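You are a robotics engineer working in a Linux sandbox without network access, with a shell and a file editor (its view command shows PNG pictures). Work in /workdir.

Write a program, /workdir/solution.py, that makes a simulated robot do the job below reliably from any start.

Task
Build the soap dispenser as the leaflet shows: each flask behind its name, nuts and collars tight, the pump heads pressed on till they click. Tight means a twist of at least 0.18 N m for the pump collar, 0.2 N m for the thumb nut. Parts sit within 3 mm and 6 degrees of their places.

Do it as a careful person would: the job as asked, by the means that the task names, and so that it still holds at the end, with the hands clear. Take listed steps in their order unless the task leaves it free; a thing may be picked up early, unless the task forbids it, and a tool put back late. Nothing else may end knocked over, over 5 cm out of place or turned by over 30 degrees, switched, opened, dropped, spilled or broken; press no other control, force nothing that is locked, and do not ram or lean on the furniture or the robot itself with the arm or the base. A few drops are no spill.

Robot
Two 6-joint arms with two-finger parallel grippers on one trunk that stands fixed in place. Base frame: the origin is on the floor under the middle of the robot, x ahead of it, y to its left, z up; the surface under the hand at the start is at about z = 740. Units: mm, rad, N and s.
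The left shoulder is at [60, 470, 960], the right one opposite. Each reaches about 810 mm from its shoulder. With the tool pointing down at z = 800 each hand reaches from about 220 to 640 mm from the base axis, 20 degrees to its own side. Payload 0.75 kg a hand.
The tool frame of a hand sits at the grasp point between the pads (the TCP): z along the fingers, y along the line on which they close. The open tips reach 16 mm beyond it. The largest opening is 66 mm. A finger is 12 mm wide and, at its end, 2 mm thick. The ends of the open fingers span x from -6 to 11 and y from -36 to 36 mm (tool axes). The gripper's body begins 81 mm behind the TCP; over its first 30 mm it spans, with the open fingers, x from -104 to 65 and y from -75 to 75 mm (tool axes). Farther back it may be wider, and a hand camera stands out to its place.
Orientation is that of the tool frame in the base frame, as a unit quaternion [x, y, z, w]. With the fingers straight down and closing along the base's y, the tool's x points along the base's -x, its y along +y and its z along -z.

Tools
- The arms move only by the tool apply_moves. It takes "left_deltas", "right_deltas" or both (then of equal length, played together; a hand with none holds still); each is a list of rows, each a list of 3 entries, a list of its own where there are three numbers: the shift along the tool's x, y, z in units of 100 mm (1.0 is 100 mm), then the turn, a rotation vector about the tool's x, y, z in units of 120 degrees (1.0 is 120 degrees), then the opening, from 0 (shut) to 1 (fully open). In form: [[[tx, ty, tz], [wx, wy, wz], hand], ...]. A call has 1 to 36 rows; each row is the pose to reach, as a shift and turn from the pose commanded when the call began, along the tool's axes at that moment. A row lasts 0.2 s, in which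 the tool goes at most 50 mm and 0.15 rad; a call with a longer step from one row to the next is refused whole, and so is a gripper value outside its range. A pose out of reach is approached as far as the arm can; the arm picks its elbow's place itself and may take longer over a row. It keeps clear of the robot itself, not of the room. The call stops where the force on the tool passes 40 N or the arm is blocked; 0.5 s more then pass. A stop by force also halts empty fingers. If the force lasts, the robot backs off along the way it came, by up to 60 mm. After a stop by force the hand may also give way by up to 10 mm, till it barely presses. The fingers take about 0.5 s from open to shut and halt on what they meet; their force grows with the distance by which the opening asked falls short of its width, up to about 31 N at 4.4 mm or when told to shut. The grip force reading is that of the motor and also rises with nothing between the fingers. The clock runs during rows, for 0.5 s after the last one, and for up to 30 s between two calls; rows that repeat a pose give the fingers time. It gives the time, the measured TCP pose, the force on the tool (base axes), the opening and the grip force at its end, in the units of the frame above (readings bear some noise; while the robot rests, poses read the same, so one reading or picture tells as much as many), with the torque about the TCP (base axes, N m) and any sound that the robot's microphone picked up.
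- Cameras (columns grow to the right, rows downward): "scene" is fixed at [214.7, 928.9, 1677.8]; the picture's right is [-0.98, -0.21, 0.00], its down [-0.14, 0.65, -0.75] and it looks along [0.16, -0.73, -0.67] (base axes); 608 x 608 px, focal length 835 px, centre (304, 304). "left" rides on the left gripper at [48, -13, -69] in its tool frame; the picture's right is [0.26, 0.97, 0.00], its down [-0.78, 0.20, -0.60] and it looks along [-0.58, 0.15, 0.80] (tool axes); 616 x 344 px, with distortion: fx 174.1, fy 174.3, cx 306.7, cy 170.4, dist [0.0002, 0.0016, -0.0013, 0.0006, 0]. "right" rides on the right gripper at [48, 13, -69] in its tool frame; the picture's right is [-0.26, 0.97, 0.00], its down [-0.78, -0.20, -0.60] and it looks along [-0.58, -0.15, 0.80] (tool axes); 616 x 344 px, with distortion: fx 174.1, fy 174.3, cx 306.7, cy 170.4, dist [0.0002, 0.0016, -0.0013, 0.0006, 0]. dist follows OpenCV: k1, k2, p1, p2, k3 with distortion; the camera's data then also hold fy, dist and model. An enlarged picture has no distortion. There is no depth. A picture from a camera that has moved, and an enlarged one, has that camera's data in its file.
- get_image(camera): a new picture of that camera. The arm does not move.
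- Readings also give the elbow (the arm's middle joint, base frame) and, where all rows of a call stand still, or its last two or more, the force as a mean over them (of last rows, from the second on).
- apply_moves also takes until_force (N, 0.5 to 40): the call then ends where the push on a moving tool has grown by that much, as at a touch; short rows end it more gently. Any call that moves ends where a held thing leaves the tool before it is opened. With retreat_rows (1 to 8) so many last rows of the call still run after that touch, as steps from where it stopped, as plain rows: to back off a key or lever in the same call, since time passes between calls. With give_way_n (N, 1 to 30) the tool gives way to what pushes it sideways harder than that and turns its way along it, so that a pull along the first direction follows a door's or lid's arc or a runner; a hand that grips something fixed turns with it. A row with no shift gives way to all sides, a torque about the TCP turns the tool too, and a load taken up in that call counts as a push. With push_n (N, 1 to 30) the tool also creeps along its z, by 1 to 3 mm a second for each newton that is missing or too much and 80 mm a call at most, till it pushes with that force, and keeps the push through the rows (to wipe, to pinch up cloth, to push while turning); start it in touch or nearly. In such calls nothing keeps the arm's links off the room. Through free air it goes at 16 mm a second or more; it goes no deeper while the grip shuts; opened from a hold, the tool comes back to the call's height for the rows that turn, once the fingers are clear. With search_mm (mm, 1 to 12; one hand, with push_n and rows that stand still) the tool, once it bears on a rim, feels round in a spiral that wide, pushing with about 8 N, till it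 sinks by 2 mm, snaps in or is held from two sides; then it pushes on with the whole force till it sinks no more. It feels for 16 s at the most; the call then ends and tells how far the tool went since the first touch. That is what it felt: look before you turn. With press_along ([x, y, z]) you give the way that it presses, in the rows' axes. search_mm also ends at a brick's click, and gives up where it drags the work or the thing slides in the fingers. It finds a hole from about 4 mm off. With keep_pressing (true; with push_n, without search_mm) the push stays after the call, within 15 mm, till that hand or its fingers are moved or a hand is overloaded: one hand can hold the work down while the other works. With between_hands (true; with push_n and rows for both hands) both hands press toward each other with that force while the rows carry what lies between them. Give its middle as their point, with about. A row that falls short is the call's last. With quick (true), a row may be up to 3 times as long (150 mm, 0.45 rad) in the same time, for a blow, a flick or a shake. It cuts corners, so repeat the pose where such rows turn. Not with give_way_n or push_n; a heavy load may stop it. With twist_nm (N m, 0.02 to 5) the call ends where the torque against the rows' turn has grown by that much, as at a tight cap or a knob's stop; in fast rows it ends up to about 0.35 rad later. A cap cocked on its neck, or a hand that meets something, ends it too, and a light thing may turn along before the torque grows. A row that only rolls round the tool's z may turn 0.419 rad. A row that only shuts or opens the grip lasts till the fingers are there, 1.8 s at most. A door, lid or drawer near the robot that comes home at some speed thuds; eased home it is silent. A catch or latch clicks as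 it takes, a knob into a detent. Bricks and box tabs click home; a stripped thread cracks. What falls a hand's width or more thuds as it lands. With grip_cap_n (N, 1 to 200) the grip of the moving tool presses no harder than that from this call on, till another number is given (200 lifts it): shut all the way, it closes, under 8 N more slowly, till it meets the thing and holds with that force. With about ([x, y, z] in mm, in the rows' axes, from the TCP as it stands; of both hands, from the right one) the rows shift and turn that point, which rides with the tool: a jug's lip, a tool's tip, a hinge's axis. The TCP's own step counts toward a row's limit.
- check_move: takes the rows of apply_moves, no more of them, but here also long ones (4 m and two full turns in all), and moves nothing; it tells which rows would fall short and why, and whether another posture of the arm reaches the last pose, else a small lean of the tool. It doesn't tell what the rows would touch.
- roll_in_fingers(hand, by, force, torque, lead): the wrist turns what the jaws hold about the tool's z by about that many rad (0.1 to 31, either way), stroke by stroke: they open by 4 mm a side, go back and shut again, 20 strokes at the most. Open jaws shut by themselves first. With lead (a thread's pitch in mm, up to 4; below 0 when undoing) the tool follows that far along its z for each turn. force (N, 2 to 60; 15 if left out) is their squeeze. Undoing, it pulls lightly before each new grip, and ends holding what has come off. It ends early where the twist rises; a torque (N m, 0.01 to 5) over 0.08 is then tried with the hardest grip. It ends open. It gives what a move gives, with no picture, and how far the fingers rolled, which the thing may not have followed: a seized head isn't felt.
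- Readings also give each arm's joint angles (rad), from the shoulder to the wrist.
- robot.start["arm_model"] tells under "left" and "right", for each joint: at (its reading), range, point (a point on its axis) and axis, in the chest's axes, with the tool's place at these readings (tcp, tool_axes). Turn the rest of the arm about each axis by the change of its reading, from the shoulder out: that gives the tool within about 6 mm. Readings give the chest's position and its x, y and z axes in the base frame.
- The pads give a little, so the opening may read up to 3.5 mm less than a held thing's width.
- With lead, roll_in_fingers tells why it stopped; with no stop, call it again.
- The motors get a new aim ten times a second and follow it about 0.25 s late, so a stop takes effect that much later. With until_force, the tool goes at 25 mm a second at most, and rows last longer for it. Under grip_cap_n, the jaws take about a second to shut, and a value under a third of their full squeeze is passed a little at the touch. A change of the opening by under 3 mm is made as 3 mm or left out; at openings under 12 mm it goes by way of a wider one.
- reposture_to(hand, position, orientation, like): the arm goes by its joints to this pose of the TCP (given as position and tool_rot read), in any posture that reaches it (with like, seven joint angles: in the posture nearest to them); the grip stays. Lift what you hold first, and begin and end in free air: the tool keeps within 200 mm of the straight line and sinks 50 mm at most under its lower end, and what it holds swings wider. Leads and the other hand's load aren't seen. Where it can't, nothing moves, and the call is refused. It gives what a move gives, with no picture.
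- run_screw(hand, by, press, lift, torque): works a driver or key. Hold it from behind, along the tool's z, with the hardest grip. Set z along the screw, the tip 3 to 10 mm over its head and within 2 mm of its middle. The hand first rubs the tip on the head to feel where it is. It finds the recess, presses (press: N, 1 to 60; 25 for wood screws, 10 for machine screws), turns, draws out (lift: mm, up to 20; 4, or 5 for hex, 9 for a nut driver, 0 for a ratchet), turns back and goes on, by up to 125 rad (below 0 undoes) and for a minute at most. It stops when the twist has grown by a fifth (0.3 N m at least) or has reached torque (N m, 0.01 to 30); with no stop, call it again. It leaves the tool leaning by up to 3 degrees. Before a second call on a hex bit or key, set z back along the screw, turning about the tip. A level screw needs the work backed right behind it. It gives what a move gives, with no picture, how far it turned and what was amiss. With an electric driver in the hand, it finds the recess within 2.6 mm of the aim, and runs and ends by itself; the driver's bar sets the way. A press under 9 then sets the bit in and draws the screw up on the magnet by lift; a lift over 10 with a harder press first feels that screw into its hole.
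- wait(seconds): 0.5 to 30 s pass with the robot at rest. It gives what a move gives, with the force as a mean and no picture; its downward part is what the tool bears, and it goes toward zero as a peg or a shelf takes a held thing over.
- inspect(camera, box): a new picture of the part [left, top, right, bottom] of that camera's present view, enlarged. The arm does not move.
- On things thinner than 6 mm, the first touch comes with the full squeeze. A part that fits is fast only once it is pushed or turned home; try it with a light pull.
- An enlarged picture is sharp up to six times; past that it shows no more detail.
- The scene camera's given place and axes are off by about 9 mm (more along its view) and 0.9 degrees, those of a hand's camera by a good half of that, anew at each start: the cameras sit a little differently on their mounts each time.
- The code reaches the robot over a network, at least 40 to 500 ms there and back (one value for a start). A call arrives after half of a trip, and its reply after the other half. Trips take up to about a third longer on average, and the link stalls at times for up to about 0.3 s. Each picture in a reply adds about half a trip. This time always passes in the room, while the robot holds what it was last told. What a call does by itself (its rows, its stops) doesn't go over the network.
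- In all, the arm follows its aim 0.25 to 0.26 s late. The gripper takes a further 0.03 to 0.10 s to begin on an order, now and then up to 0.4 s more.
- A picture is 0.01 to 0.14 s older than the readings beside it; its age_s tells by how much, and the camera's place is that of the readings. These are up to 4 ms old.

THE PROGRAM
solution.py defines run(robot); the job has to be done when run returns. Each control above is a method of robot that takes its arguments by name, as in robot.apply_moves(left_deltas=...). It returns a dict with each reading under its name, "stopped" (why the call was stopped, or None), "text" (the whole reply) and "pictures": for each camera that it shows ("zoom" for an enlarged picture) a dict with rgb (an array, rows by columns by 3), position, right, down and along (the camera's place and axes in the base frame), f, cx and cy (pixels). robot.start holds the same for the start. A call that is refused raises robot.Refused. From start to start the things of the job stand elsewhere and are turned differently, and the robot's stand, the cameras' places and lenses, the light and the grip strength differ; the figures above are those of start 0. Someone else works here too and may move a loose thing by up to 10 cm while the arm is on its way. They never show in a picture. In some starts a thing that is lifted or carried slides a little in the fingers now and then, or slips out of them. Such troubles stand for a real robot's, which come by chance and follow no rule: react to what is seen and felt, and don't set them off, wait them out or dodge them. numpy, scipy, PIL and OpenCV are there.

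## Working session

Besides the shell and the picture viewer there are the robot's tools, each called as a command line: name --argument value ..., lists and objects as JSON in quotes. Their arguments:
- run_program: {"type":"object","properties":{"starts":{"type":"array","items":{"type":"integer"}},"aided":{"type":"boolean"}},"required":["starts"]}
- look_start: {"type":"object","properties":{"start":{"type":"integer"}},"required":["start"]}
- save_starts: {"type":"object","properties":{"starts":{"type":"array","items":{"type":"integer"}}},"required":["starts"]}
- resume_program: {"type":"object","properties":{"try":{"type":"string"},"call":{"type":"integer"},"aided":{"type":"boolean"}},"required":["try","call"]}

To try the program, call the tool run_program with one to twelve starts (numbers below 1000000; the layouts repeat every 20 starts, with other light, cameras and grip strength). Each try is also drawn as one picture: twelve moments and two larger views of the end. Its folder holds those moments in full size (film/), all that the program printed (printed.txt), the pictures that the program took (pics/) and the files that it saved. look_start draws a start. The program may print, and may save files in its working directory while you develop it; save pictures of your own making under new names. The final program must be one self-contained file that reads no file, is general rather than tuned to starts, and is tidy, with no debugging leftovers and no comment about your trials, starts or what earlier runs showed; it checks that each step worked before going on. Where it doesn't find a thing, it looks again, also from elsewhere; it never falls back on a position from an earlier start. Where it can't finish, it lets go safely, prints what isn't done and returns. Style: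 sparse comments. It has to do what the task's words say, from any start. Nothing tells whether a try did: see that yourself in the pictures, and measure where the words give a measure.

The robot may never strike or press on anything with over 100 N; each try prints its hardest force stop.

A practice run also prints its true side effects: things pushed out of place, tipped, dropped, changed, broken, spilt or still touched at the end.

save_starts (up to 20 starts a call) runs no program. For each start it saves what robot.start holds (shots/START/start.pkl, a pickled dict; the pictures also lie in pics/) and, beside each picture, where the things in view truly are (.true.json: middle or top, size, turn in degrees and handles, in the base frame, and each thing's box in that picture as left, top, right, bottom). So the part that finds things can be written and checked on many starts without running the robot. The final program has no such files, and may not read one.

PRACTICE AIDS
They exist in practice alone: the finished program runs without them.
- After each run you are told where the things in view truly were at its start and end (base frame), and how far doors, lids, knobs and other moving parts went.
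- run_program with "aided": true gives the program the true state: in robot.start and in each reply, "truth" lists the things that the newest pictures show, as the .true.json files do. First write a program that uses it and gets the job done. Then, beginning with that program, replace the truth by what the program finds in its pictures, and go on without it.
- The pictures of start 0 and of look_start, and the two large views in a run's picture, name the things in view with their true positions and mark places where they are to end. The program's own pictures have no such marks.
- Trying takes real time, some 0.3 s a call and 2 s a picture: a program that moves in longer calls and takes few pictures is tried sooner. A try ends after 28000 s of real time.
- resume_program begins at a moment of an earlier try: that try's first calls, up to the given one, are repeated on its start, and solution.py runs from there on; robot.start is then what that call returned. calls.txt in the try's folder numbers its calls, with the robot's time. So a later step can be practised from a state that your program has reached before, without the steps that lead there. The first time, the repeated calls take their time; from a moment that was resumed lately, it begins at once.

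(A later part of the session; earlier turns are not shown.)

```bash
cd /workdir && cat src/70_work.py; sed -n 355,372p runs/034_start115/out.txt | cut -c1-220
```

```text
# Handling parts

LEFT_KINDS, RIGHT_KINDS = ('tray', 'flask'), ('nut', 'head', 'collar')
SNUG, TIGHT, BARELY_TIGHT = 0.15, 0.28, 0.22


class Worker:
    """The two arms and what they know of the board."""

    def __init__(self, robot):
        self.scene = Scene()
        self.arms = self.left, self.right = Arm(robot, 'left'), Arm(robot, 'right')
        self.active, self.stand_seen = None, False

    def use(self, arm):
        """Clears the other arm out of the way."""
        if self.active is not arm:
            other = self.right if arm is self.left else self.left
            self.park(other)
            arm.calibration.adopt(other.calibration)
            self.active = arm

    def park(self, arm):
        q = arm.chain.inverse(aim((330, -480 * arm.chain.sign, 1050), 0, 0))
        if np.abs(arm.q - q).max() > 0.1:
            self.travel(arm, arm.calibration.hand(q))

    def travel(self, arm, H):
        """Goes up, over everything and down to the hand pose H."""
        relief, start = self.scene.relief(), arm.hand
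        skin = hand_skin(max(arm.width, arm.opening))[::3]
        if arm.held:
            skin = np.vstack([skin, apply(arm.load, arm.held.skin)])
        tall = any(thing.kind == 'flask' and not thing.placed and thing is not arm.held for thing in self.scene.things)
        floor = NECK_TOP if tall else 780
        for level in range(780, 1200, 15):
            ends = [raised(T, max(0, level - apply(T, skin)[:, 2].min())) for T in (start, H)]
            over = np.linspace(arm.joints(ends[0]), arm.joints(ends[1]), 25)
            points = apply(np.array([arm.calibration.hand(q) for q in over]), skin)
            if np.all(points[..., 2] > np.maximum(relief.height(points, 24), floor) + 22):
                break
        arm.move(arm.line(start, ends[0]) + [over[-1]] + arm.line(ends[1], H), 32)

    def look(self, arm, points):
        """Pictures of the whole view and of the points, after which the calibration is fresh."""
        views = [arm.picture(), arm.picture(points)]
        self.stand_seen = self.scene.sight_each(arm, views)
        return views

    def view_from(self, arm, spot, azimuth, tilt, distance):
        """Turns the camera on a spot; azimuth counts from straight ahead toward the other arm."""
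        self.use(arm)
        arm.opening = FULL_WIDTH
        anchor = arm.mount[:3, 3] * (1, 0, 1) + distance * np.array([-0.24, 0, 0.97])
        self.travel(arm, aim(spot, arm.chain.sign * rad(azimuth), rad(tilt), anchor))

    def calibrate(self, arm):
        """Finds the stand, the camera's place on the hand and the joints' offsets."""
        scene, side = self.scene, -arm.chain.sign
        for spot in ((-40, 0, 770), (-80, 60 * side, 770), (0, -30 * side, 790)):
            self.view_from(arm, spot, 25, 20, 370)
            views = [arm.picture(), arm.picture(grid((-160, 80), (-200, 200), [770]))]
            mount = calibrate_mount(arm, views[0])
            if mount.share > 0.75:
                arm.mount = inv(mount.T)
                seen = scene.locate(arm, views)
                if seen.share > 0.66 and seen.count > 500:
                    scene.take_in(arm, seen)
                    break
        else:
            return False
        for spot, azimuth, tilt, distance in (((-20, 0, 790), 45, 35, 260), ((-20, 60 * side, 790), 5, 35, 260),
                                              ((-130, 0, 760), 20, 8, 310)):
            self.view_from(arm, spot, azimuth, tilt, distance)
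            views = [arm.picture(), arm.picture(np.array(spot) + grid((-90, 90), (-120, 120), [0]))]
            scene.sight(arm, views, scene.landmarks())
        return True

    def overlook(self, arm, spot, azimuth, tilt, distance):
        self.view_from(arm, spot, azimuth, tilt, distance)
        return self.look(arm, np.array(spot) + grid((-110, 110), (-130, 130), [0]))

    def survey(self, arm, spot, azimuth, tilt, wanted):
        """Checks the loose things in view, and searches for the missing ones of the wanted kinds."""
        scene = self.scene
        views = self.overlook(arm, spot, azimuth, tilt, 310)
        for thing in scene.standing():
            near = norm((thing.T - arm.camera)[:3, 3]) < 420
            if near and not thing.placed and scene.visible(arm, views[0], apply(thing.T, thing.core)).all():
                seen = scene.match_resting(arm, views, thing, thing.T, 2.0)
                if seen.share < 0.7 and seen.count > 0:
                    seen = self.examine(arm, thing, thing.T)
                    if seen.share < 0.55 and seen.count > 0:
                        thing.forget()
        missed = set()
        for thing in scene.things:
            if thing.T is None and thing.kind in wanted and thing.name not in missed:
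                for T in scene.candidates(arm, views[0], thing, scene.floor(thing)):
                    seen = self.examine(arm, thing, T)
                    if seen.share > (0.8 if thing.kind == 'yoke' else 0.7) and seen.count > 60:
                        thing.T = upright(*seen.T[:2, 3], T[2, 3], yaw_of(seen.T))
                        break
                else:
                    missed.add(thing.name)

    def examine(self, arm, thing, T):
        return self.scene.match_resting(arm, [arm.picture(apply(T, thing.skin))], thing, T)

    def viewpoints(self, kind, hint):
        """The places to look from for a part of this kind, the most promising first."""
        near = [(arm, (-130, -240 * arm.chain.sign, 760), 10, 8) for arm in self.arms]
        far = [(arm, (-20, -245 * arm.chain.sign, 790), 10, 18) for arm in self.arms]
        middle = [(arm, (-150, -30 * arm.chain.sign, 760), 25, 10) for arm in self.arms]
        aslant = [(arm, (-60, -280 * arm.chain.sign, 770), 50, 10) for arm in self.arms]
        places = (far + near if kind in ('flask', 'insert') else near + far) + middle + aslant
        if hint is None:
            return sorted(places, key=lambda place: (place[0] is self.left) != (kind in LEFT_KINDS))
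        return sorted(places, key=lambda place: norm(place[1][:2] - hint))

    def comb(self, arm, thing, spot, azimuth, tilt, distance, reach):
        """Where a fallen thing seems to lie within reach of the spot, the likeliest pose first."""
        scene = self.scene
        view, spots = self.overlook(arm, spot, azimuth, tilt, distance)[0], scene.ground(thing, spot, reach)
        fits = [scene.match_fallen(arm, thing, T) for lie in thing.lies for T in scene.candidates(arm, view, thing, spots, lie, 0.3)]
        fits.sort(key=lambda seen: -seen.merit)
        return [seen for seen in fits if seen.share > 0.64 and seen.count > 60 and scene.bears(thing, seen.T)]

    def recover(self, thing):
        """Searches for a thing that may lie anyhow; what looks like it is checked from nearer by."""
        hint, thing.lost_at = thing.lost_at, None
        for arm, spot, azimuth, tilt in self.viewpoints(thing.kind, hint):
            for rough in self.comb(arm, thing, spot, azimuth, tilt, 310, 200)[:2]:
                distance = 160 + norm(thing.skin - thing.middle, axis=1).max()
                fits = self.comb(arm, thing, apply(rough.T, thing.middle), 55 - azimuth, 20, distance, 22)
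                if fits and fits[0].share > 0.77 and fits[0].count > 170:
                    thing.T = fits[0].T
                    if lean_of(thing.T) * thing.radius < 3:
                        thing.settle(thing.T, thing.T[2, 3])
                    return True
        return False

    def find(self, name):
        """Looks from one place after another until loose things of this name have been seen."""
        wanted = self.scene.loose(name)
        for thing in wanted:
            if thing.lost_at is not None and self.recover(thing):
                return [thing]
        kind, known = wanted[0].kind, [thing.T[:2, 3] for thing in wanted if thing.T is not None]
        for arm, spot, azimuth, tilt in self.viewpoints(kind, np.mean(known, axis=0) if known else None):
            self.survey(arm, spot, azimuth, tilt, (LEFT_KINDS if arm is self.left else RIGHT_KINDS) + (kind,))
            found = [thing for thing in wanted if thing.T is not None]
            if found:
                return found
        if self.recover(wanted[0]):
            return wanted[:1]
        raise Trouble(f'no {name} was found')

    def reach_for(self, move):
        """Brings the open fingers round the thing."""
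        arm, thing = move.arm, move.thing
        self.use(arm)
        arm.grasps, arm.opening = move.grasps, move.grasps.opening
        depth = apply(thing.T, thing.skin)[:, 2].max() - apply(thing.T @ move.grasp, Grasps.TIPS)[2]
        over = min(depth + (10 if move.grasps is HOOK else 6), 25)
        aside = pose(way_out(thing.T @ move.grasp))
        self.travel(arm, aside @ raised(thing.T @ move.grasp, over + 32))
        for close in (False, True):
            views = self.look(arm, apply(thing.T, thing.skin))
            seen = self.scene.match_resting(arm, views, thing, thing.T, 2.0 if close else 3.0)
            if seen.share < 0.62 or seen.count < 40:
                thing.miss()
                raise Trouble(f'the {thing.name} is not where it was')
            thing.T = seen.T if lean_of(thing.T) > 0.03 else upright(*seen.T[:3, 3], yaw_of(seen.T))
            if not close:
                above = raised(thing.T @ move.grasp, over)
                arm.move(arm.line(arm.hand, aside @ above, above), 10)
        arm.lower(Grasps.TIPS, apply(thing.T @ move.grasp, Grasps.TIPS), 1.4)

    @staticmethod
    def clasp(arm, thing):
        grasps = arm.grasps
        arm.calibration.loosen(0.6)
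        arm.grip(0)
        if not grasps.least < arm.width < grasps.width + 1.5:
            arm.grip(grasps.opening)
            raise Trouble(f'the fingers missed the {thing.name}')

    def take(self, move):
        arm, thing = move.arm, move.thing
        self.reach_for(move)
        miss = inv(arm.hand) @ thing.T @ move.grasp
        self.clasp(arm, thing)
        centred = pose(apply(miss, Grasps.TIPS) * (1, 0, 1), rot_y(rotvec(miss[:3, :3])[1])) @ pose(-Grasps.TIPS)
        arm.held, arm.load, arm.clicked = thing, centred @ inv(move.grasp), False
        if not on_plate(thing.T):
            thing.origin = inv(self.scene.board.T) @ pose(way_out(arm.hand)) @ thing.T
        thing.forget()
        arm.lift(arm.grasps.clear)

    def drag(self, move):
        arm, thing = move.arm, move.thing
        self.reach_for(move)
        arm.nudge(*[pose(part * (move.target - thing.T)[:3, 3]) for part in np.linspace(0.1, 1, 10)])
        thing.forget()
        arm.relax()
        arm.lift(35)

    def check_load(self, arm):
        """Sees how the thing sits in the fingers, where it may have slid; tells whether it was found there."""
        thing = arm.held
        views = self.look(arm, apply(arm.hand @ arm.load, thing.skin))
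        side = np.array([0.3, 0.004]) if thing.kind == 'tray' else np.array([1, 0.02])
        axis, fits = arm.load[:3, 2] * (thing.kind in ('head', 'flask')), []
        roll = np.r_[np.cross(arm.load[:3, 3] - Grasps.TIPS, axis), axis]
        for shift, turn in ((2, 0.05), (6, 0.2)):
            spread = np.diag([shift, side[0], shift, side[1], turn, side[1]]) ** 2 + turn ** 2 * np.outer(roll, roll)
            fits.append(self.scene.match(arm, views, thing, arm.hand @ arm.load, arm.hand @ pose(Grasps.TIPS), spread))
            if fits[0].share > 0.72:
                break
        seen = max(fits, key=lambda seen: seen.share)
        if seen.share > 0.56:
            arm.load = inv(arm.hand) @ seen.T
        return seen.share > 0.56

    def hover(self, arm, target):
        """Lines the held thing up over the target; tells whether it was seen in the fingers.

        Where it hides the stand, the hand looks from aside first.
        """
        def over(back, up):
            return pose((-back, 0, arm.grasps.clear + up)) @ target @ inv(arm.load)

        self.travel(arm, over(55 * (arm.held.kind == 'yoke' and on_plate(target)), 14))
        self.check_load(arm)
        if on_plate(target) and not self.stand_seen:
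            arm.move(arm.line(arm.hand, over(70, 25)), 15)
            self.check_load(arm)
        arm.move(arm.line(arm.hand, over(0, 10), over(0, 0)), 8)
        seen = self.check_load(arm)
        if arm.held.period:
            arm.turn_to(target @ inv(arm.load), Grasps.TIPS, 1.5)
        return seen

    def centre_on(self, arm, hosts, target):
        """The target, moved onto the tops of the parts that take the held thing, as they stand now."""
        views = [arm.picture(apply(hosts[0].T, hosts[0].top) + grid((-12, 12), (-12, 12), (-35, 0)))]
        for host in hosts:
            seen = self.scene.match_resting(arm, views, host, host.T, 1.2, 0.5)
            if seen.share > 0.7 and seen.count > 30:
                host.settle(seen.T, host.T[2, 3])
        x, y = np.average([host.T[:2, 3] for host in hosts], axis=0, weights=(2, 1)[:len(hosts)])
        return upright(x, y, target[2, 3], yaw_of(target))

    @staticmethod
    def wiggle(arm, point, size):
        """Slides a blocked thing round in a spiral, outward and back; tells whether it has dropped."""
        start, out = apply(arm.hand, point), arm.outward()
        turn = np.linspace(0, 8 * np.pi, 33)[1:, None]
        swell = np.sin(turn / 8)
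        offsets = swell * (size * np.cos(turn) * np.cross(UP, out) + (0.8 + 0.3 * size) * np.sin(turn) * out)
        yaws = swell * rad(0.27 * size) * np.sin(0.6 * turn)
        arm.nudge(*about(start, upright(*offsets.T, *yaws.T)))
        return apply(arm.hand, point)[2] < start[2] - 1.8

    def feel_in(self, arm, target, entry):
        """Lowers the held thing by feel; tells whether it went home."""
        kind, slack = arm.held.kind, arm.grasps.slack
        lead = apply(inv(arm.load), Grasps.TIPS) * (1, 1, 0) if kind == 'tray' else 70 * UP * (kind == 'insert')
        point, goal = apply(arm.load, lead), apply(target, lead)
        # The tray goes in with its gripped corner well inside the rails and is then drawn against them.
        corner = np.sign(goal - target[:3, 3]) * (1, 1, 0) * (kind == 'tray' and entry > 0)
        aimed = goal - 1.2 * corner
        arm.calibration.loosen(1.5)
        height, sizes = arm.lower(point, aimed, -3, entry), [4, 6.5, 9.5]
        while sizes and entry and slack < height < entry + 6:
            before = height
            if self.wiggle(arm, point, sizes[0]):
                height = arm.lower(point, aimed, -3, entry)
            else:
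                arm.shift(0.65 * (aimed - apply(arm.hand, point)) * (1, 1, 0))
            if height > before - 2.5:
                del sizes[0]
        if height < slack and corner.any():
            for _ in range(5):
                arm.shift(0.55 * (goal + 3 * corner - apply(arm.hand, point)) * (1, 1, 0) - 0.5 * UP)
        return height < slack

    def let_go(self, arm, thing):
        arm.relax()
        arm.grip(arm.grasps.opening)
        if arm.held:
            arm.held, thing.T = None, arm.hand @ arm.load
        arm.lift(35)

    def set_down(self, move, hosts=()):
        """Tries the target and places close round it until the held thing goes home; a head has to click."""
        arm, kind, fitted = move.arm, move.thing.kind, on_plate(move.target)
        entry = arm.grasps.entry if fitted or kind == 'insert' else 0
        for x, y in (0, 0), (0, 0), (1.4, 0), (-1.4, 0), (0, 1.4), (0, -1.4):
            if not self.hover(arm, move.target) and move.direct:
                return False
            if hosts and move.direct:
                move.target = self.centre_on(arm, hosts, move.target)
            if self.feel_in(arm, pose((x, y, 0)) @ move.target, entry):
                if kind != 'head' or not fitted or self.press(arm):
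                    return True
        return False

    def put_back(self, arm):
        """Sets the held thing down where it came from or, if that is out of reach, at another free place."""
        thing, scene = arm.held, self.scene
        places = np.array([scene.board.T @ thing.origin] + resting_places(scene, scene.relief(), thing, thing.period))
        place = places[np.isfinite(reach_cost(arm, places @ inv(arm.load))).argmax()]
        self.set_down(Move(0, thing, arm, inv(arm.load), place, direct=False))
        self.let_go(arm, thing)
        self.sits(arm, thing, place)

    def sits(self, arm, thing, seat):
        """Looks where the thing has come to rest, if need be from a second place; tells whether that is the seat."""
        left, play, tray = thing.T, arm.grasps.play, thing.kind == 'tray'
        for afar in (True,) if tray else (False, True):
            if afar:
                self.view_from(arm, apply(seat, thing.middle), 25, 25, 170 + thing.radius)
            views = self.look(arm, np.vstack([apply(T, thing.skin) for T in (seat, left)]))
            if tray:
                seen = self.scene.match(arm, views, thing, seat, seat, [1.5, 1.5, 1.5, 0.015, 0.04, 0.012])
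            else:
                seen = self.scene.match_resting(arm, views, thing, seat, 1.5, 1.0)
            if seen.share < 0.85:
                other = self.scene.match_resting(arm, views, thing, left, 3.0, 3.0, 0.06)
                if other.share > seen.share + 0.08 and other.count > seen.count and other.T[2, 3] > seat[2, 3] - 3:
                    seen = other
            thing.T = seen.T if seen.share > 0.55 and seen.count > 30 else None
            off = inv(seat) @ seen.T
            rise = apply(off, thing.skin * (1, 1, 0))[:, 2].max()
            if thing.T is not None and np.abs(off[:2, 3]).max() < play and rise < 2.7 and lean_of(seen.T) < 0.06:
                thing.settle(seen.T, seat[2, 3])
                return True
        return False

    def back_off(self):
        """After a mishap: finds out whether the hand still holds anything, and lifts it."""
        arm = self.active
        if arm.held:
            arm.grip(0)
            if arm.width < arm.grasps.least:
                arm.held.missed, arm.held.lost_at, arm.held = True, arm.hand[:2, 3], None
        if not arm.held:
            arm.grip(min(max(arm.width + 10, arm.opening), FULL_WIDTH))
        arm.lift(35)

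    def screw(self, thing, seat, turns):
        """Turns a nut or collar down, stroke by stroke, until it withstands the tightening twist."""
        move, stroke = plan_strokes(self.scene, self.arms, thing, seat)
        arm, grasps = move.arm, move.grasps
        if not np.isfinite(move.cost):
            raise Trouble(f'no hand can turn the {thing.name}')
        thing.T = pose(thing.T[:3, 3])
        self.reach_for(move)
        home, dip, turned, snug, slips = thing.T[:2, 3], 3.0, 0.0, False, 0
        while turned < 2 * np.pi * turns:
            self.clasp(arm, thing)
            H, axis, tight = arm.hand, thing.T[:3, 3], max(TIGHT - 0.03 * slips, BARELY_TIGHT)
            angle, pace, limit = (min(stroke, 0.8), 0.05, tight) if snug else (stroke, 0.14, SNUG)
            # Each stroke bears down a little and draws the stand back to where it was.
            path = arm.arc(H, axis, -angle, np.r_[(home - axis[:2]).clip(-4, 4), -dip])
            stopped = not arm.play(arm.rows(path, turn=pace), twist_nm=limit)
            if stopped and snug:
                break
            angle = wrap(azimuth_of(thing.T @ move.grasp) - azimuth_of(arm.hand))
            dip = np.clip(dip + 0.7 * (arm.hand - H)[2, 3], 3, 7)
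            if stopped:
                arm.relax()
            else:
                slips = slips + 1 if snug else 0
            turned, snug = turned + max(angle, 0.3), stopped
            arm.grip(grasps.opening)
            turned_grasp = about(axis, upright(0, 0, 0, -angle)) @ thing.T @ move.grasp
            arm.move(arm.arc(turned_grasp, axis, angle), turn=0.14, trust=0.6)
            seen = self.scene.match_resting(arm, [arm.picture(apply(thing.T, thing.skin))], thing, thing.T, 1.0, 2.0)
            if seen.share > 0.6:
                thing.T = pose(seen.T[:3, 3])
            arm.lower(Grasps.TIPS, apply(thing.T @ move.grasp, Grasps.TIPS), 2.0)
        self.let_go(arm, thing)
        return turned < 2 * np.pi * turns

    @staticmethod
    def press(arm):
        """Presses the held head straight down, harder and harder until it clicks."""
        rest, push = arm.q + arm.lead(arm.q, np.zeros(6)), arm.strain(arm.load[:3, 3], -UP)
        try:
            for force in (8, 14, 19, 23, 27, 31, 35):
                if arm.clicked:
                    break
                arm.play([rest + (force - 2) * push, rest + force * push])
            arm.play([rest + part * force * push for part in (0.7, 0.4, 0.1)])
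        except Trouble:
            if not arm.clicked:
                raise
        return arm.clicked
[1880 2182s]   sight right True B 0.73/282 -0.6 -0.7 0.0 | -0.1 0.1 -0.2 
[1880 2182s]   sight right True S 0.75/421 -0.1 -0.4 -0.1 | -0.0 0.0 0.0 | slid -1.1 0.1 -0.1
[1892 2182s] comb collar right -150.0 -30.0 760.0 200 
[1895 2196s]   sight right True B 0.80/370 0.1 0.6 -0.1 | 0.1 -0.1 -0.0 
[1895 2196s]   sight right True S 0.76/119 -0.2 0.4 0.1 | 0.0 0.0 0.0 | slid -1.1 0.4 -0.1
[1907 2196s] comb collar right -60.0 -280.0 770.0 200 0.76/68 41.2 -114.1 776.5 L121 | 0.70/62 16.2 -141.1 760.2 L52
[1910 2211s]   sight right True B 0.92/399 0.6 -0.2 -0.6 | -0.1 -0.1 0.1 
[1910 2211s]   sight right True S 0.85/423 -0.6 0.0 -0.1 | -0.0 -0.0 0.1 | slid -1.6 0.4 -0.0
[1922 2211s] comb collar right 41.2 -114.1 776.5 22 0.70/116 29.7 -130.9 774.2 L80 | 0.69/109 20.5 -132.4 762.0 L94
[1923 2222s]    TEXT stops so far: 1, the hardest at 40 N
[1923 2222s]    TEXT stopped in row 7 (right hand): the force on the tool passed its limit at 40 N (the readings are from after the stop); the commanded pose is now the me
[1923 2222s] Trying again: the right arm was stopped: stopped in row 7 (right hand): the force on the tool passed its limit at 40 N (the readings are from after the stop); the commanded pose is now the measured one
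[1923 2222s] back_off 
[1924 2222s]    TEXT stops so far: 1, the hardest at 40 N
[1925 2224s]    TEXT stops so far: 1, the hardest at 40 N
[1925 2224s] survey right (-130, -240, 760)
[1926 2226s]    TEXT stops so far: 1, the hardest at 40 N
[1928 2226s]   sight right True B 0.90/233 -0.1 -0.2 -0.3 | -0.0 0.1 -0.1 
```

```bash
cd /workdir && cat src/40_arm.py; grep -n -A22 -E '^#(1908|1923) ' runs/034_start115/calls.log | grep -E '#|right_|stopped' | cut -c1-200
```

```text
# Arms

UPPER_ARM, ELBOW_OFFSET, FOREARM, TOOL = 300.0, 59.55, 300.0, 199.75
LOW_LIMITS = np.array([-2.9, -1.6, 0.5, -2.8, 0.22, -2.9])
HIGH_LIMITS = np.array([2.9, 1.16, 2.7, 2.8, 2.1, 2.9])
STIFFNESS = 1000 * np.array([100, 220, 230, 50, 85, 15])
HAND_IN_TOOL = twist([2.7, -0.1, 0.5, 0, rad(-0.35), 0])
FULL_WIDTH = 66.0
PIVOT = (0, 0, 800)


def aim(point, azimuth, tilt, anchor=(0, 0, 0)):
    """The hand with anchor at point, its fingers tilted from straight down toward azimuth."""
    return pose(point, rot_z(azimuth) @ rot_y(np.pi - tilt)) @ pose(-np.asarray(anchor, float))


def way_out(H):
    """The shift that a hand at the rack has to make before it can rise."""
    tips = H[..., :3, 3] + 16 * H[..., :3, 2]
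    return np.multiply.outer(-(tips[..., 0] + 15) * under_rack(tips, 32), (1, 0, 0))


class Chain:
    """An arm's kinematics in the robot's base frame."""

    def __init__(self, side):
        self.sign = 1 if side == 'right' else -1
        self.shoulder = np.array([60.0, -470.0 * self.sign, 960.0])

    def forward(self, q):
        R = rot_z(self.sign * q[0]) @ rot_y(q[1])
        wrist = self.shoulder + R @ (ELBOW_OFFSET, 0, UPPER_ARM) + R @ rot_y(q[2]) @ (0, 0, FOREARM)
        R = R @ rot_y(q[2]) @ rot_z(self.sign * q[3]) @ rot_y(q[4]) @ rot_z(self.sign * q[5])
        return pose(wrist + TOOL * R[:, 2], R)

    def inverse(self, T):
        """The joints for one pose or many; a pose out of reach gives a straight elbow."""
        x, y, z = np.moveaxis(T[..., :3, 3] - TOOL * T[..., :3, 2] - self.shoulder, -1, 0)
        upper, slant = np.hypot(UPPER_ARM, ELBOW_OFFSET), np.arctan2(ELBOW_OFFSET, UPPER_ARM)
        bend = np.arccos(np.clip((x * x + y * y + z * z - upper ** 2 - FOREARM ** 2) / (2 * upper * FOREARM), -1, 1))
        waist = np.arctan2(y, x)
        lift = np.arctan2(np.hypot(x, y), z) - np.arctan2(FOREARM * np.sin(bend), upper + FOREARM * np.cos(bend))
        forearm = Rotation.from_euler('ZY', np.stack([waist, lift + bend], -1)).as_matrix()
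        M = np.swapaxes(forearm, -1, -2) @ T[..., :3, :3]
        return np.stack([self.sign * waist, lift - slant, bend + slant,
                         self.sign * np.arctan2(M[..., 1, 2], M[..., 0, 2]), np.arccos(M[..., 2, 2].clip(-1, 1)),
                         self.sign * np.arctan2(M[..., 2, 1], -M[..., 2, 0])], -1)


class Calibration:
    """Kalman filter for where the hand truly is, given the joint readings.

    Its state: the board's pose, lasting joint offsets, joint errors that hold only nearby, and the
    board's shift and turn under the stand, which may slide on it.
    """
    NEARBY = rad([0.08, 0.1, 0.1, 0.25, 0.25, 0.25])

    def __init__(self, chain, board):
        self.chain, self.start, self.last = chain, inv(board), np.zeros(6)
        self.state = np.zeros(21)
        self.cov = np.diag(np.r_[40, 40, 3, rad([0.4, 0.4, 6, 1.5, 1.5, 1.5, 2.5, 2.5, 2.5]), self.NEARBY, 0, 0, 0] ** 2)

    @staticmethod
    def board(state):
        return pose((*state[18:20], 0), rot_z(state[20]))

    def base(self, state):
        return self.board(state) @ about(PIVOT, twist(state[:6])) @ self.start

    def hand(self, q, state=None):
        state = self.state if state is None else state
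        return self.base(state) @ self.chain.forward(q + state[6:12] + state[12:18]) @ HAND_IN_TOOL

    def joints(self, H):
        tool = inv(self.base(self.state)) @ H @ inv(HAND_IN_TOOL)
        return self.chain.inverse(tool) - self.state[6:12] - self.state[12:18]

    def loosen(self, shift):
        """Allows for the stand having slid by about that much, and the board by less."""
        k = [18, 19, 20, 0, 1, 5]
        self.cov[k, k] += (shift / np.array([1, 1, 120, 3, 3, 900])) ** 2

    @property
    def loose(self):
        return self.cov[18, 18] + self.cov[19, 19] > 2.5

    def adopt(self, other):
        """Takes over what the other arm knows of the stand's sliding."""
        if other.state[18:].any():
            self.state[18:] = other.state[18:]
            self.loosen(1.5)

    def slopes(self, q, state, H, on_stand):
        """How far the hand lies from H, and how that changes with the state."""
        free, back = np.r_[np.ones(18), np.full(3, on_stand)], inv(H)
        state = np.where(free, state, self.state)
        miss = untwist(back @ self.hand(q, state))
        return miss, np.array([untwist(back @ self.hand(q, state + d)) - miss for d in 1e-5 * np.diag(free)]).T / 1e-5

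    def carried(self, q):
        """The state and its covariance after a move to q."""
        moved = np.abs(q - self.last).max()
        kept = 0.9 * np.exp(-moved / 0.5) if moved else 1.0
        fade, renewed = np.ones(21), np.zeros(21)
        fade[12:18], renewed[12:18] = kept, (1 - kept ** 2) * self.NEARBY ** 2
        return self.state * fade, self.cov * np.outer(fade, fade) + np.diag(renewed)

    def spread(self, q, on_stand):
        """The covariance of the hand's pose against the stand or the board, in the hand's frame."""
        J = self.slopes(q, self.state, self.hand(q), on_stand)[1]
        return J @ self.carried(q)[1] @ J.T

    def update(self, q, H, cov, on_stand):
        """Takes in a hand pose seen against the stand or the board."""
        before, P = self.carried(q)
        state = before
        for _ in range(3):
            miss, J = self.slopes(q, state, H, on_stand)
            gain = P @ J.T @ inv(J @ P @ J.T + cov)
            state = before - gain @ (miss + J @ (before - state))
        kept = np.eye(21) - gain @ J
        self.state, self.cov, self.last = state, kept @ P @ kept.T + gain @ cov @ gain.T, q.copy()


class Arm:
    """One arm. held is the thing in its fingers, load its pose in the hand's frame and grasps how it is handled."""

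    def __init__(self, robot, side):
        self.robot, self.side, self.chain = robot, side, Chain(side)
        self.clicked = False
        self.note(robot.start)
        self.command, self.opening = self.q.copy(), FULL_WIDTH
        self.held = self.load = self.grasps = None
        self.calibration = Calibration(self.chain, pose((520, 40, 0)))
        self.size = np.array(robot.start['pictures'][side]['rgb'].shape[1::-1], float)
        self.lens = self.picture()
        self.mount = inv(self.chain.forward(self.q) @ HAND_IN_TOOL) @ self.lens.read

    def note(self, reply):
        self.reply = reply
        T = pose(reply[self.side + '_position'], Rotation.from_quat(reply[self.side + '_tool_rot']).as_matrix())
        self.q = self.chain.inverse(T)
        self.width, self.push = reply[self.side + '_grip_width'], reply[self.side + '_ft_force'][2]
        heard = ' '.join(line for line in reply['text'].split('\n') if line.startswith('heard'))
        self.clicked |= 'snap' in heard or 'click' in heard

    @property
    def hand(self):
        return self.calibration.hand(self.q)

    @property
    def camera(self):
        return self.hand @ self.mount

    def play(self, path, openings=None, **options):
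        """Runs a row for each set of joints, or several for a long step; False if a twist ended it."""
        poses, grips = [self.chain.forward(self.command)], []
        for q, self.opening in zip(path, openings or [self.opening] * len(path)):
            last, T = poses[-1], self.chain.forward(q)
            step = untwist(inv(last) @ T)
            n = int(max(norm(step[:3]) / 49, norm(step[3:]) / 0.147)) + 1
            poses += [blend(last, T, (k + 1) / n) for k in range(n)]
            grips += [float(self.opening / FULL_WIDTH)] * n
        for k in range(0, len(grips), 36):
            steps = [untwist(inv(poses[k]) @ T) for T in poses[k + 1:k + 37]]
            rows = [[(s[:3] / 100).tolist(), (s[3:] / rad(120)).tolist(), grip] for s, grip in zip(steps, grips[k:])]
            self.note(self.robot.apply_moves(**{self.side + '_deltas': rows}, **options))
            if self.reply['stopped'] or 'out of reach' in self.reply['text']:
                self.command = self.q.copy()
                if 'torque grew' in self.reply['text']:
                    return False
                raise Trouble(f'the {self.side} arm was stopped: {self.reply["stopped"] or "out of reach"}')
        self.command = np.array(path[-1])
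        return True

    def lead(self, q, heading):
        """What to command beyond q against friction and sag, for joints heading one way or the other."""
        wrist = apply(self.chain.forward(q), (0, 0, -TOOL))
        load = norm((wrist - self.chain.shoulder)[:2]) / 560
        return rad(heading * (0.22, 0.15 + 0.4 * load, 0.25, 0.05, 0.1, 0.35) - np.array([0, load - 0.45, -0.15, 0, 0.4, 0]))

    def rows(self, waypoints, speed=40.0, turn=0.12):
        """Commands that lead through the joint waypoints with at most this shift and turn a row."""
        fine = np.vstack([np.linspace(a, b, 12)[1:] for a, b in zip([self.q, *waypoints], waypoints)])
        fine = np.vstack([self.q, fine])
        poses = [self.chain.forward(q) for q in fine]
        steps = np.array([untwist(inv(a) @ b) for a, b in zip(poses, poses[1:])])
        time = np.r_[0, np.cumsum(np.maximum(norm(steps[:, :3], axis=1) / speed, norm(steps[:, 3:], axis=1) / turn))]
        path = np.array([np.interp(np.linspace(0, time[-1], int(time[-1]) + 2), time, joint) for joint in fine.T]).T
        heading, rows = np.zeros(6), []
        for before, q in zip(path, path[1:]):
            heading = np.clip(heading + (q - before) / rad(0.25), -1, 1)
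            rows.append(q + self.lead(q, heading))
        return rows

    def move(self, waypoints, speed=40.0, turn=0.12, trust=0.25):
        """Goes through free air. The robot's commanded pose strays from ours, as the miss at the end shows."""
        self.play(self.rows(waypoints, speed, turn))
        miss = (self.chain.forward(self.q) - self.chain.forward(waypoints[-1]))[:3, 3]
        self.command = self.chain.inverse(pose(trust * miss.clip(-8, 8)) @ self.chain.forward(self.command))

    def joints(self, H):
        """The joints for a hand pose, which is drawn toward the shoulder where it is out of reach."""
        shoulder = apply(self.calibration.base(self.calibration.state), self.chain.shoulder)
        back = (shoulder - apply(H, (0, 0, -TOOL))) * (1, 1, 0)
        for step in range(0, 300, 3):
            q = self.calibration.joints(pose(step * back / norm(back)) @ H)
            if q[2] >= LOW_LIMITS[2]:
                break
        return q.clip(LOW_LIMITS, HIGH_LIMITS)

    def line(self, *poses):
        """Joint waypoints from just after the first hand pose straight through the others."""
        counts = [int(norm((B - A)[:3, 3]) / 25) + 1 for A, B in zip(poses, poses[1:])]
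        return [self.joints(blend(A, B, (k + 1) / n)) for A, B, n in zip(poses, poses[1:], counts) for k in range(n)]

    def lift(self, height):
        low = raised(self.hand, 14)
        out = pose(way_out(low)) @ low
        self.move(self.line(self.hand, low, out, raised(out, height - 14)), 11)

    def arc(self, H, axis, angle, drift=np.zeros(3)):
        """Joint waypoints that swing hand pose H round an upright axis, which drifts meanwhile."""
        parts = np.linspace(0, 1, int(abs(angle) / 0.1) + 2)[1:]
        return [self.joints(about(axis, upright(*(s * drift), s * angle)) @ H) for s in parts]

    def nudge(self, *motions):
        """Moves the command by each motion in turn; the arm follows such small steps most truly."""
        base, T = self.calibration.base(self.calibration.state), self.chain.forward(self.command)
        self.play([self.chain.inverse(inv(base) @ motion @ base @ T) for motion in motions])

    def shift(self, offset):
        self.nudge(pose(offset))

    def turn_to(self, H, point, down=0.0):
        """Turns the hand about the upright through a point of its frame until it heads like H."""
        for _ in range(5):
            miss = rotvec(H[:3, :3] @ self.hand[:3, :3].T)[2]
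            if abs(miss) < rad(0.3):
                break
            self.nudge(about(apply(self.hand, point), upright(0, 0, -down, miss)))

    def strain(self, point, force):
        """How far the joints' command has to lead them to push with this force at a point of the hand."""
        moved = np.array([apply(self.calibration.hand(self.q + d), point) for d in 1e-5 * np.eye(6)])
        return (moved - apply(self.hand, point)) / 1e-5 @ force / STIFFNESS

    def outward(self):
        """The level direction from the shoulder to the hand."""
        d = (self.hand[:3, 3] - apply(self.calibration.base(self.calibration.state), self.chain.shoulder)) * (1, 1, 0)
        return d / norm(d)

    def lower(self, point, goal, least, rim=0.0):
        """Lowers a point of the hand's frame toward the goal until it bears on something; gives its height.

        It ends at the height least at the latest, and goes slowly where it may meet a rim.
        """
        error, idle = apply(self.hand, point) - goal, 0.0
        for _ in range(60):
            height = error[2]
            if height < least or idle > 4 and (height < 2 or self.push > 4.6) or idle > 24 or self.push > 16:
                break
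            down = np.clip(0.45 * (height - rim), 2.2, 12) if height > rim - 8 else np.clip(0.5 * height, 2.2, 7)
            self.shift(np.r_[-0.65 * error[:2], -down])
            error = apply(self.hand, point) - goal
            idle = idle + down if height - error[2] < 0.2 * down else 0.0
        return error[2]

    def relax(self):
        """Commands the pose that the arm is in, so that it presses on nothing."""
        self.play([self.q + self.lead(self.q, np.array([0, 0.5, 0, 0, 0, 0]))])

    def grip(self, opening):
        self.play([self.command], [opening])

    def picture(self, points=None, margin=8.0):
        """The whole view, or the part of it that shows the points."""
        low, high = np.zeros(2), self.size
        if points is not None:
            X = apply(inv(self.camera), points)
            uv, pad = self.lens.project(X), margin * self.lens.f / X[:, 2:].clip(40)
            a, b = np.clip((uv - pad).min(0), low, high), np.clip((uv + pad).max(0), low, high)
            size = high * np.clip(((b - a) / high).max(), 1 / 6, 1)
            low = np.clip((a + b - size) / 2, 0, high - size)
            high = low + size
        return View(self.robot.inspect(camera=self.side, box=[int(v) for v in np.r_[low, high]])['pictures']['zoom'])
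2107:#1908 apply_moves {'right_deltas': 11}
2117-right_position: [524.3, -92.5, 881.5]
2118-right_tool_rot: [-0.035, 0.979, -0.029, 0.197]
2119-right_ft_force: [1.3, 0.8, 2.7]
2120-right_wrist_torque: [-0.04, 0.06, 0.02]
2121-right_grip_width: 65.9
2122-right_grasp_force: 0.1
2123-right_joint angles: [0.784, 0.782, 0.0, 1.009, -0.346, 1.115, 0.827]
2124-right_elbow: [239.9, -290.9, 1131.0]
2128:#1923 apply_moves {'right_deltas': 7}
2138-right_position: [494.7, -114.7, 892.0]
2139-right_tool_rot: [-0.034, 0.98, -0.025, 0.196]
2140-right_ft_force: [-2.2, -2.5, 3.0]
2141-right_wrist_torque: [0.23, 0.0, 0.09]
2142-right_grip_width: 65.9
2143-right_grasp_force: 0.0
2144-right_joint angles: [0.792, 0.625, 0.0, 1.26, -0.358, 1.026, 0.874]
2145-right_elbow: [216.9, -311.1, 1168.7]
2150-stopped in row 7 (right hand): the force on the tool passed its limit at 40 N (the readings are from after the stop); the commanded pose is now the measured one
```

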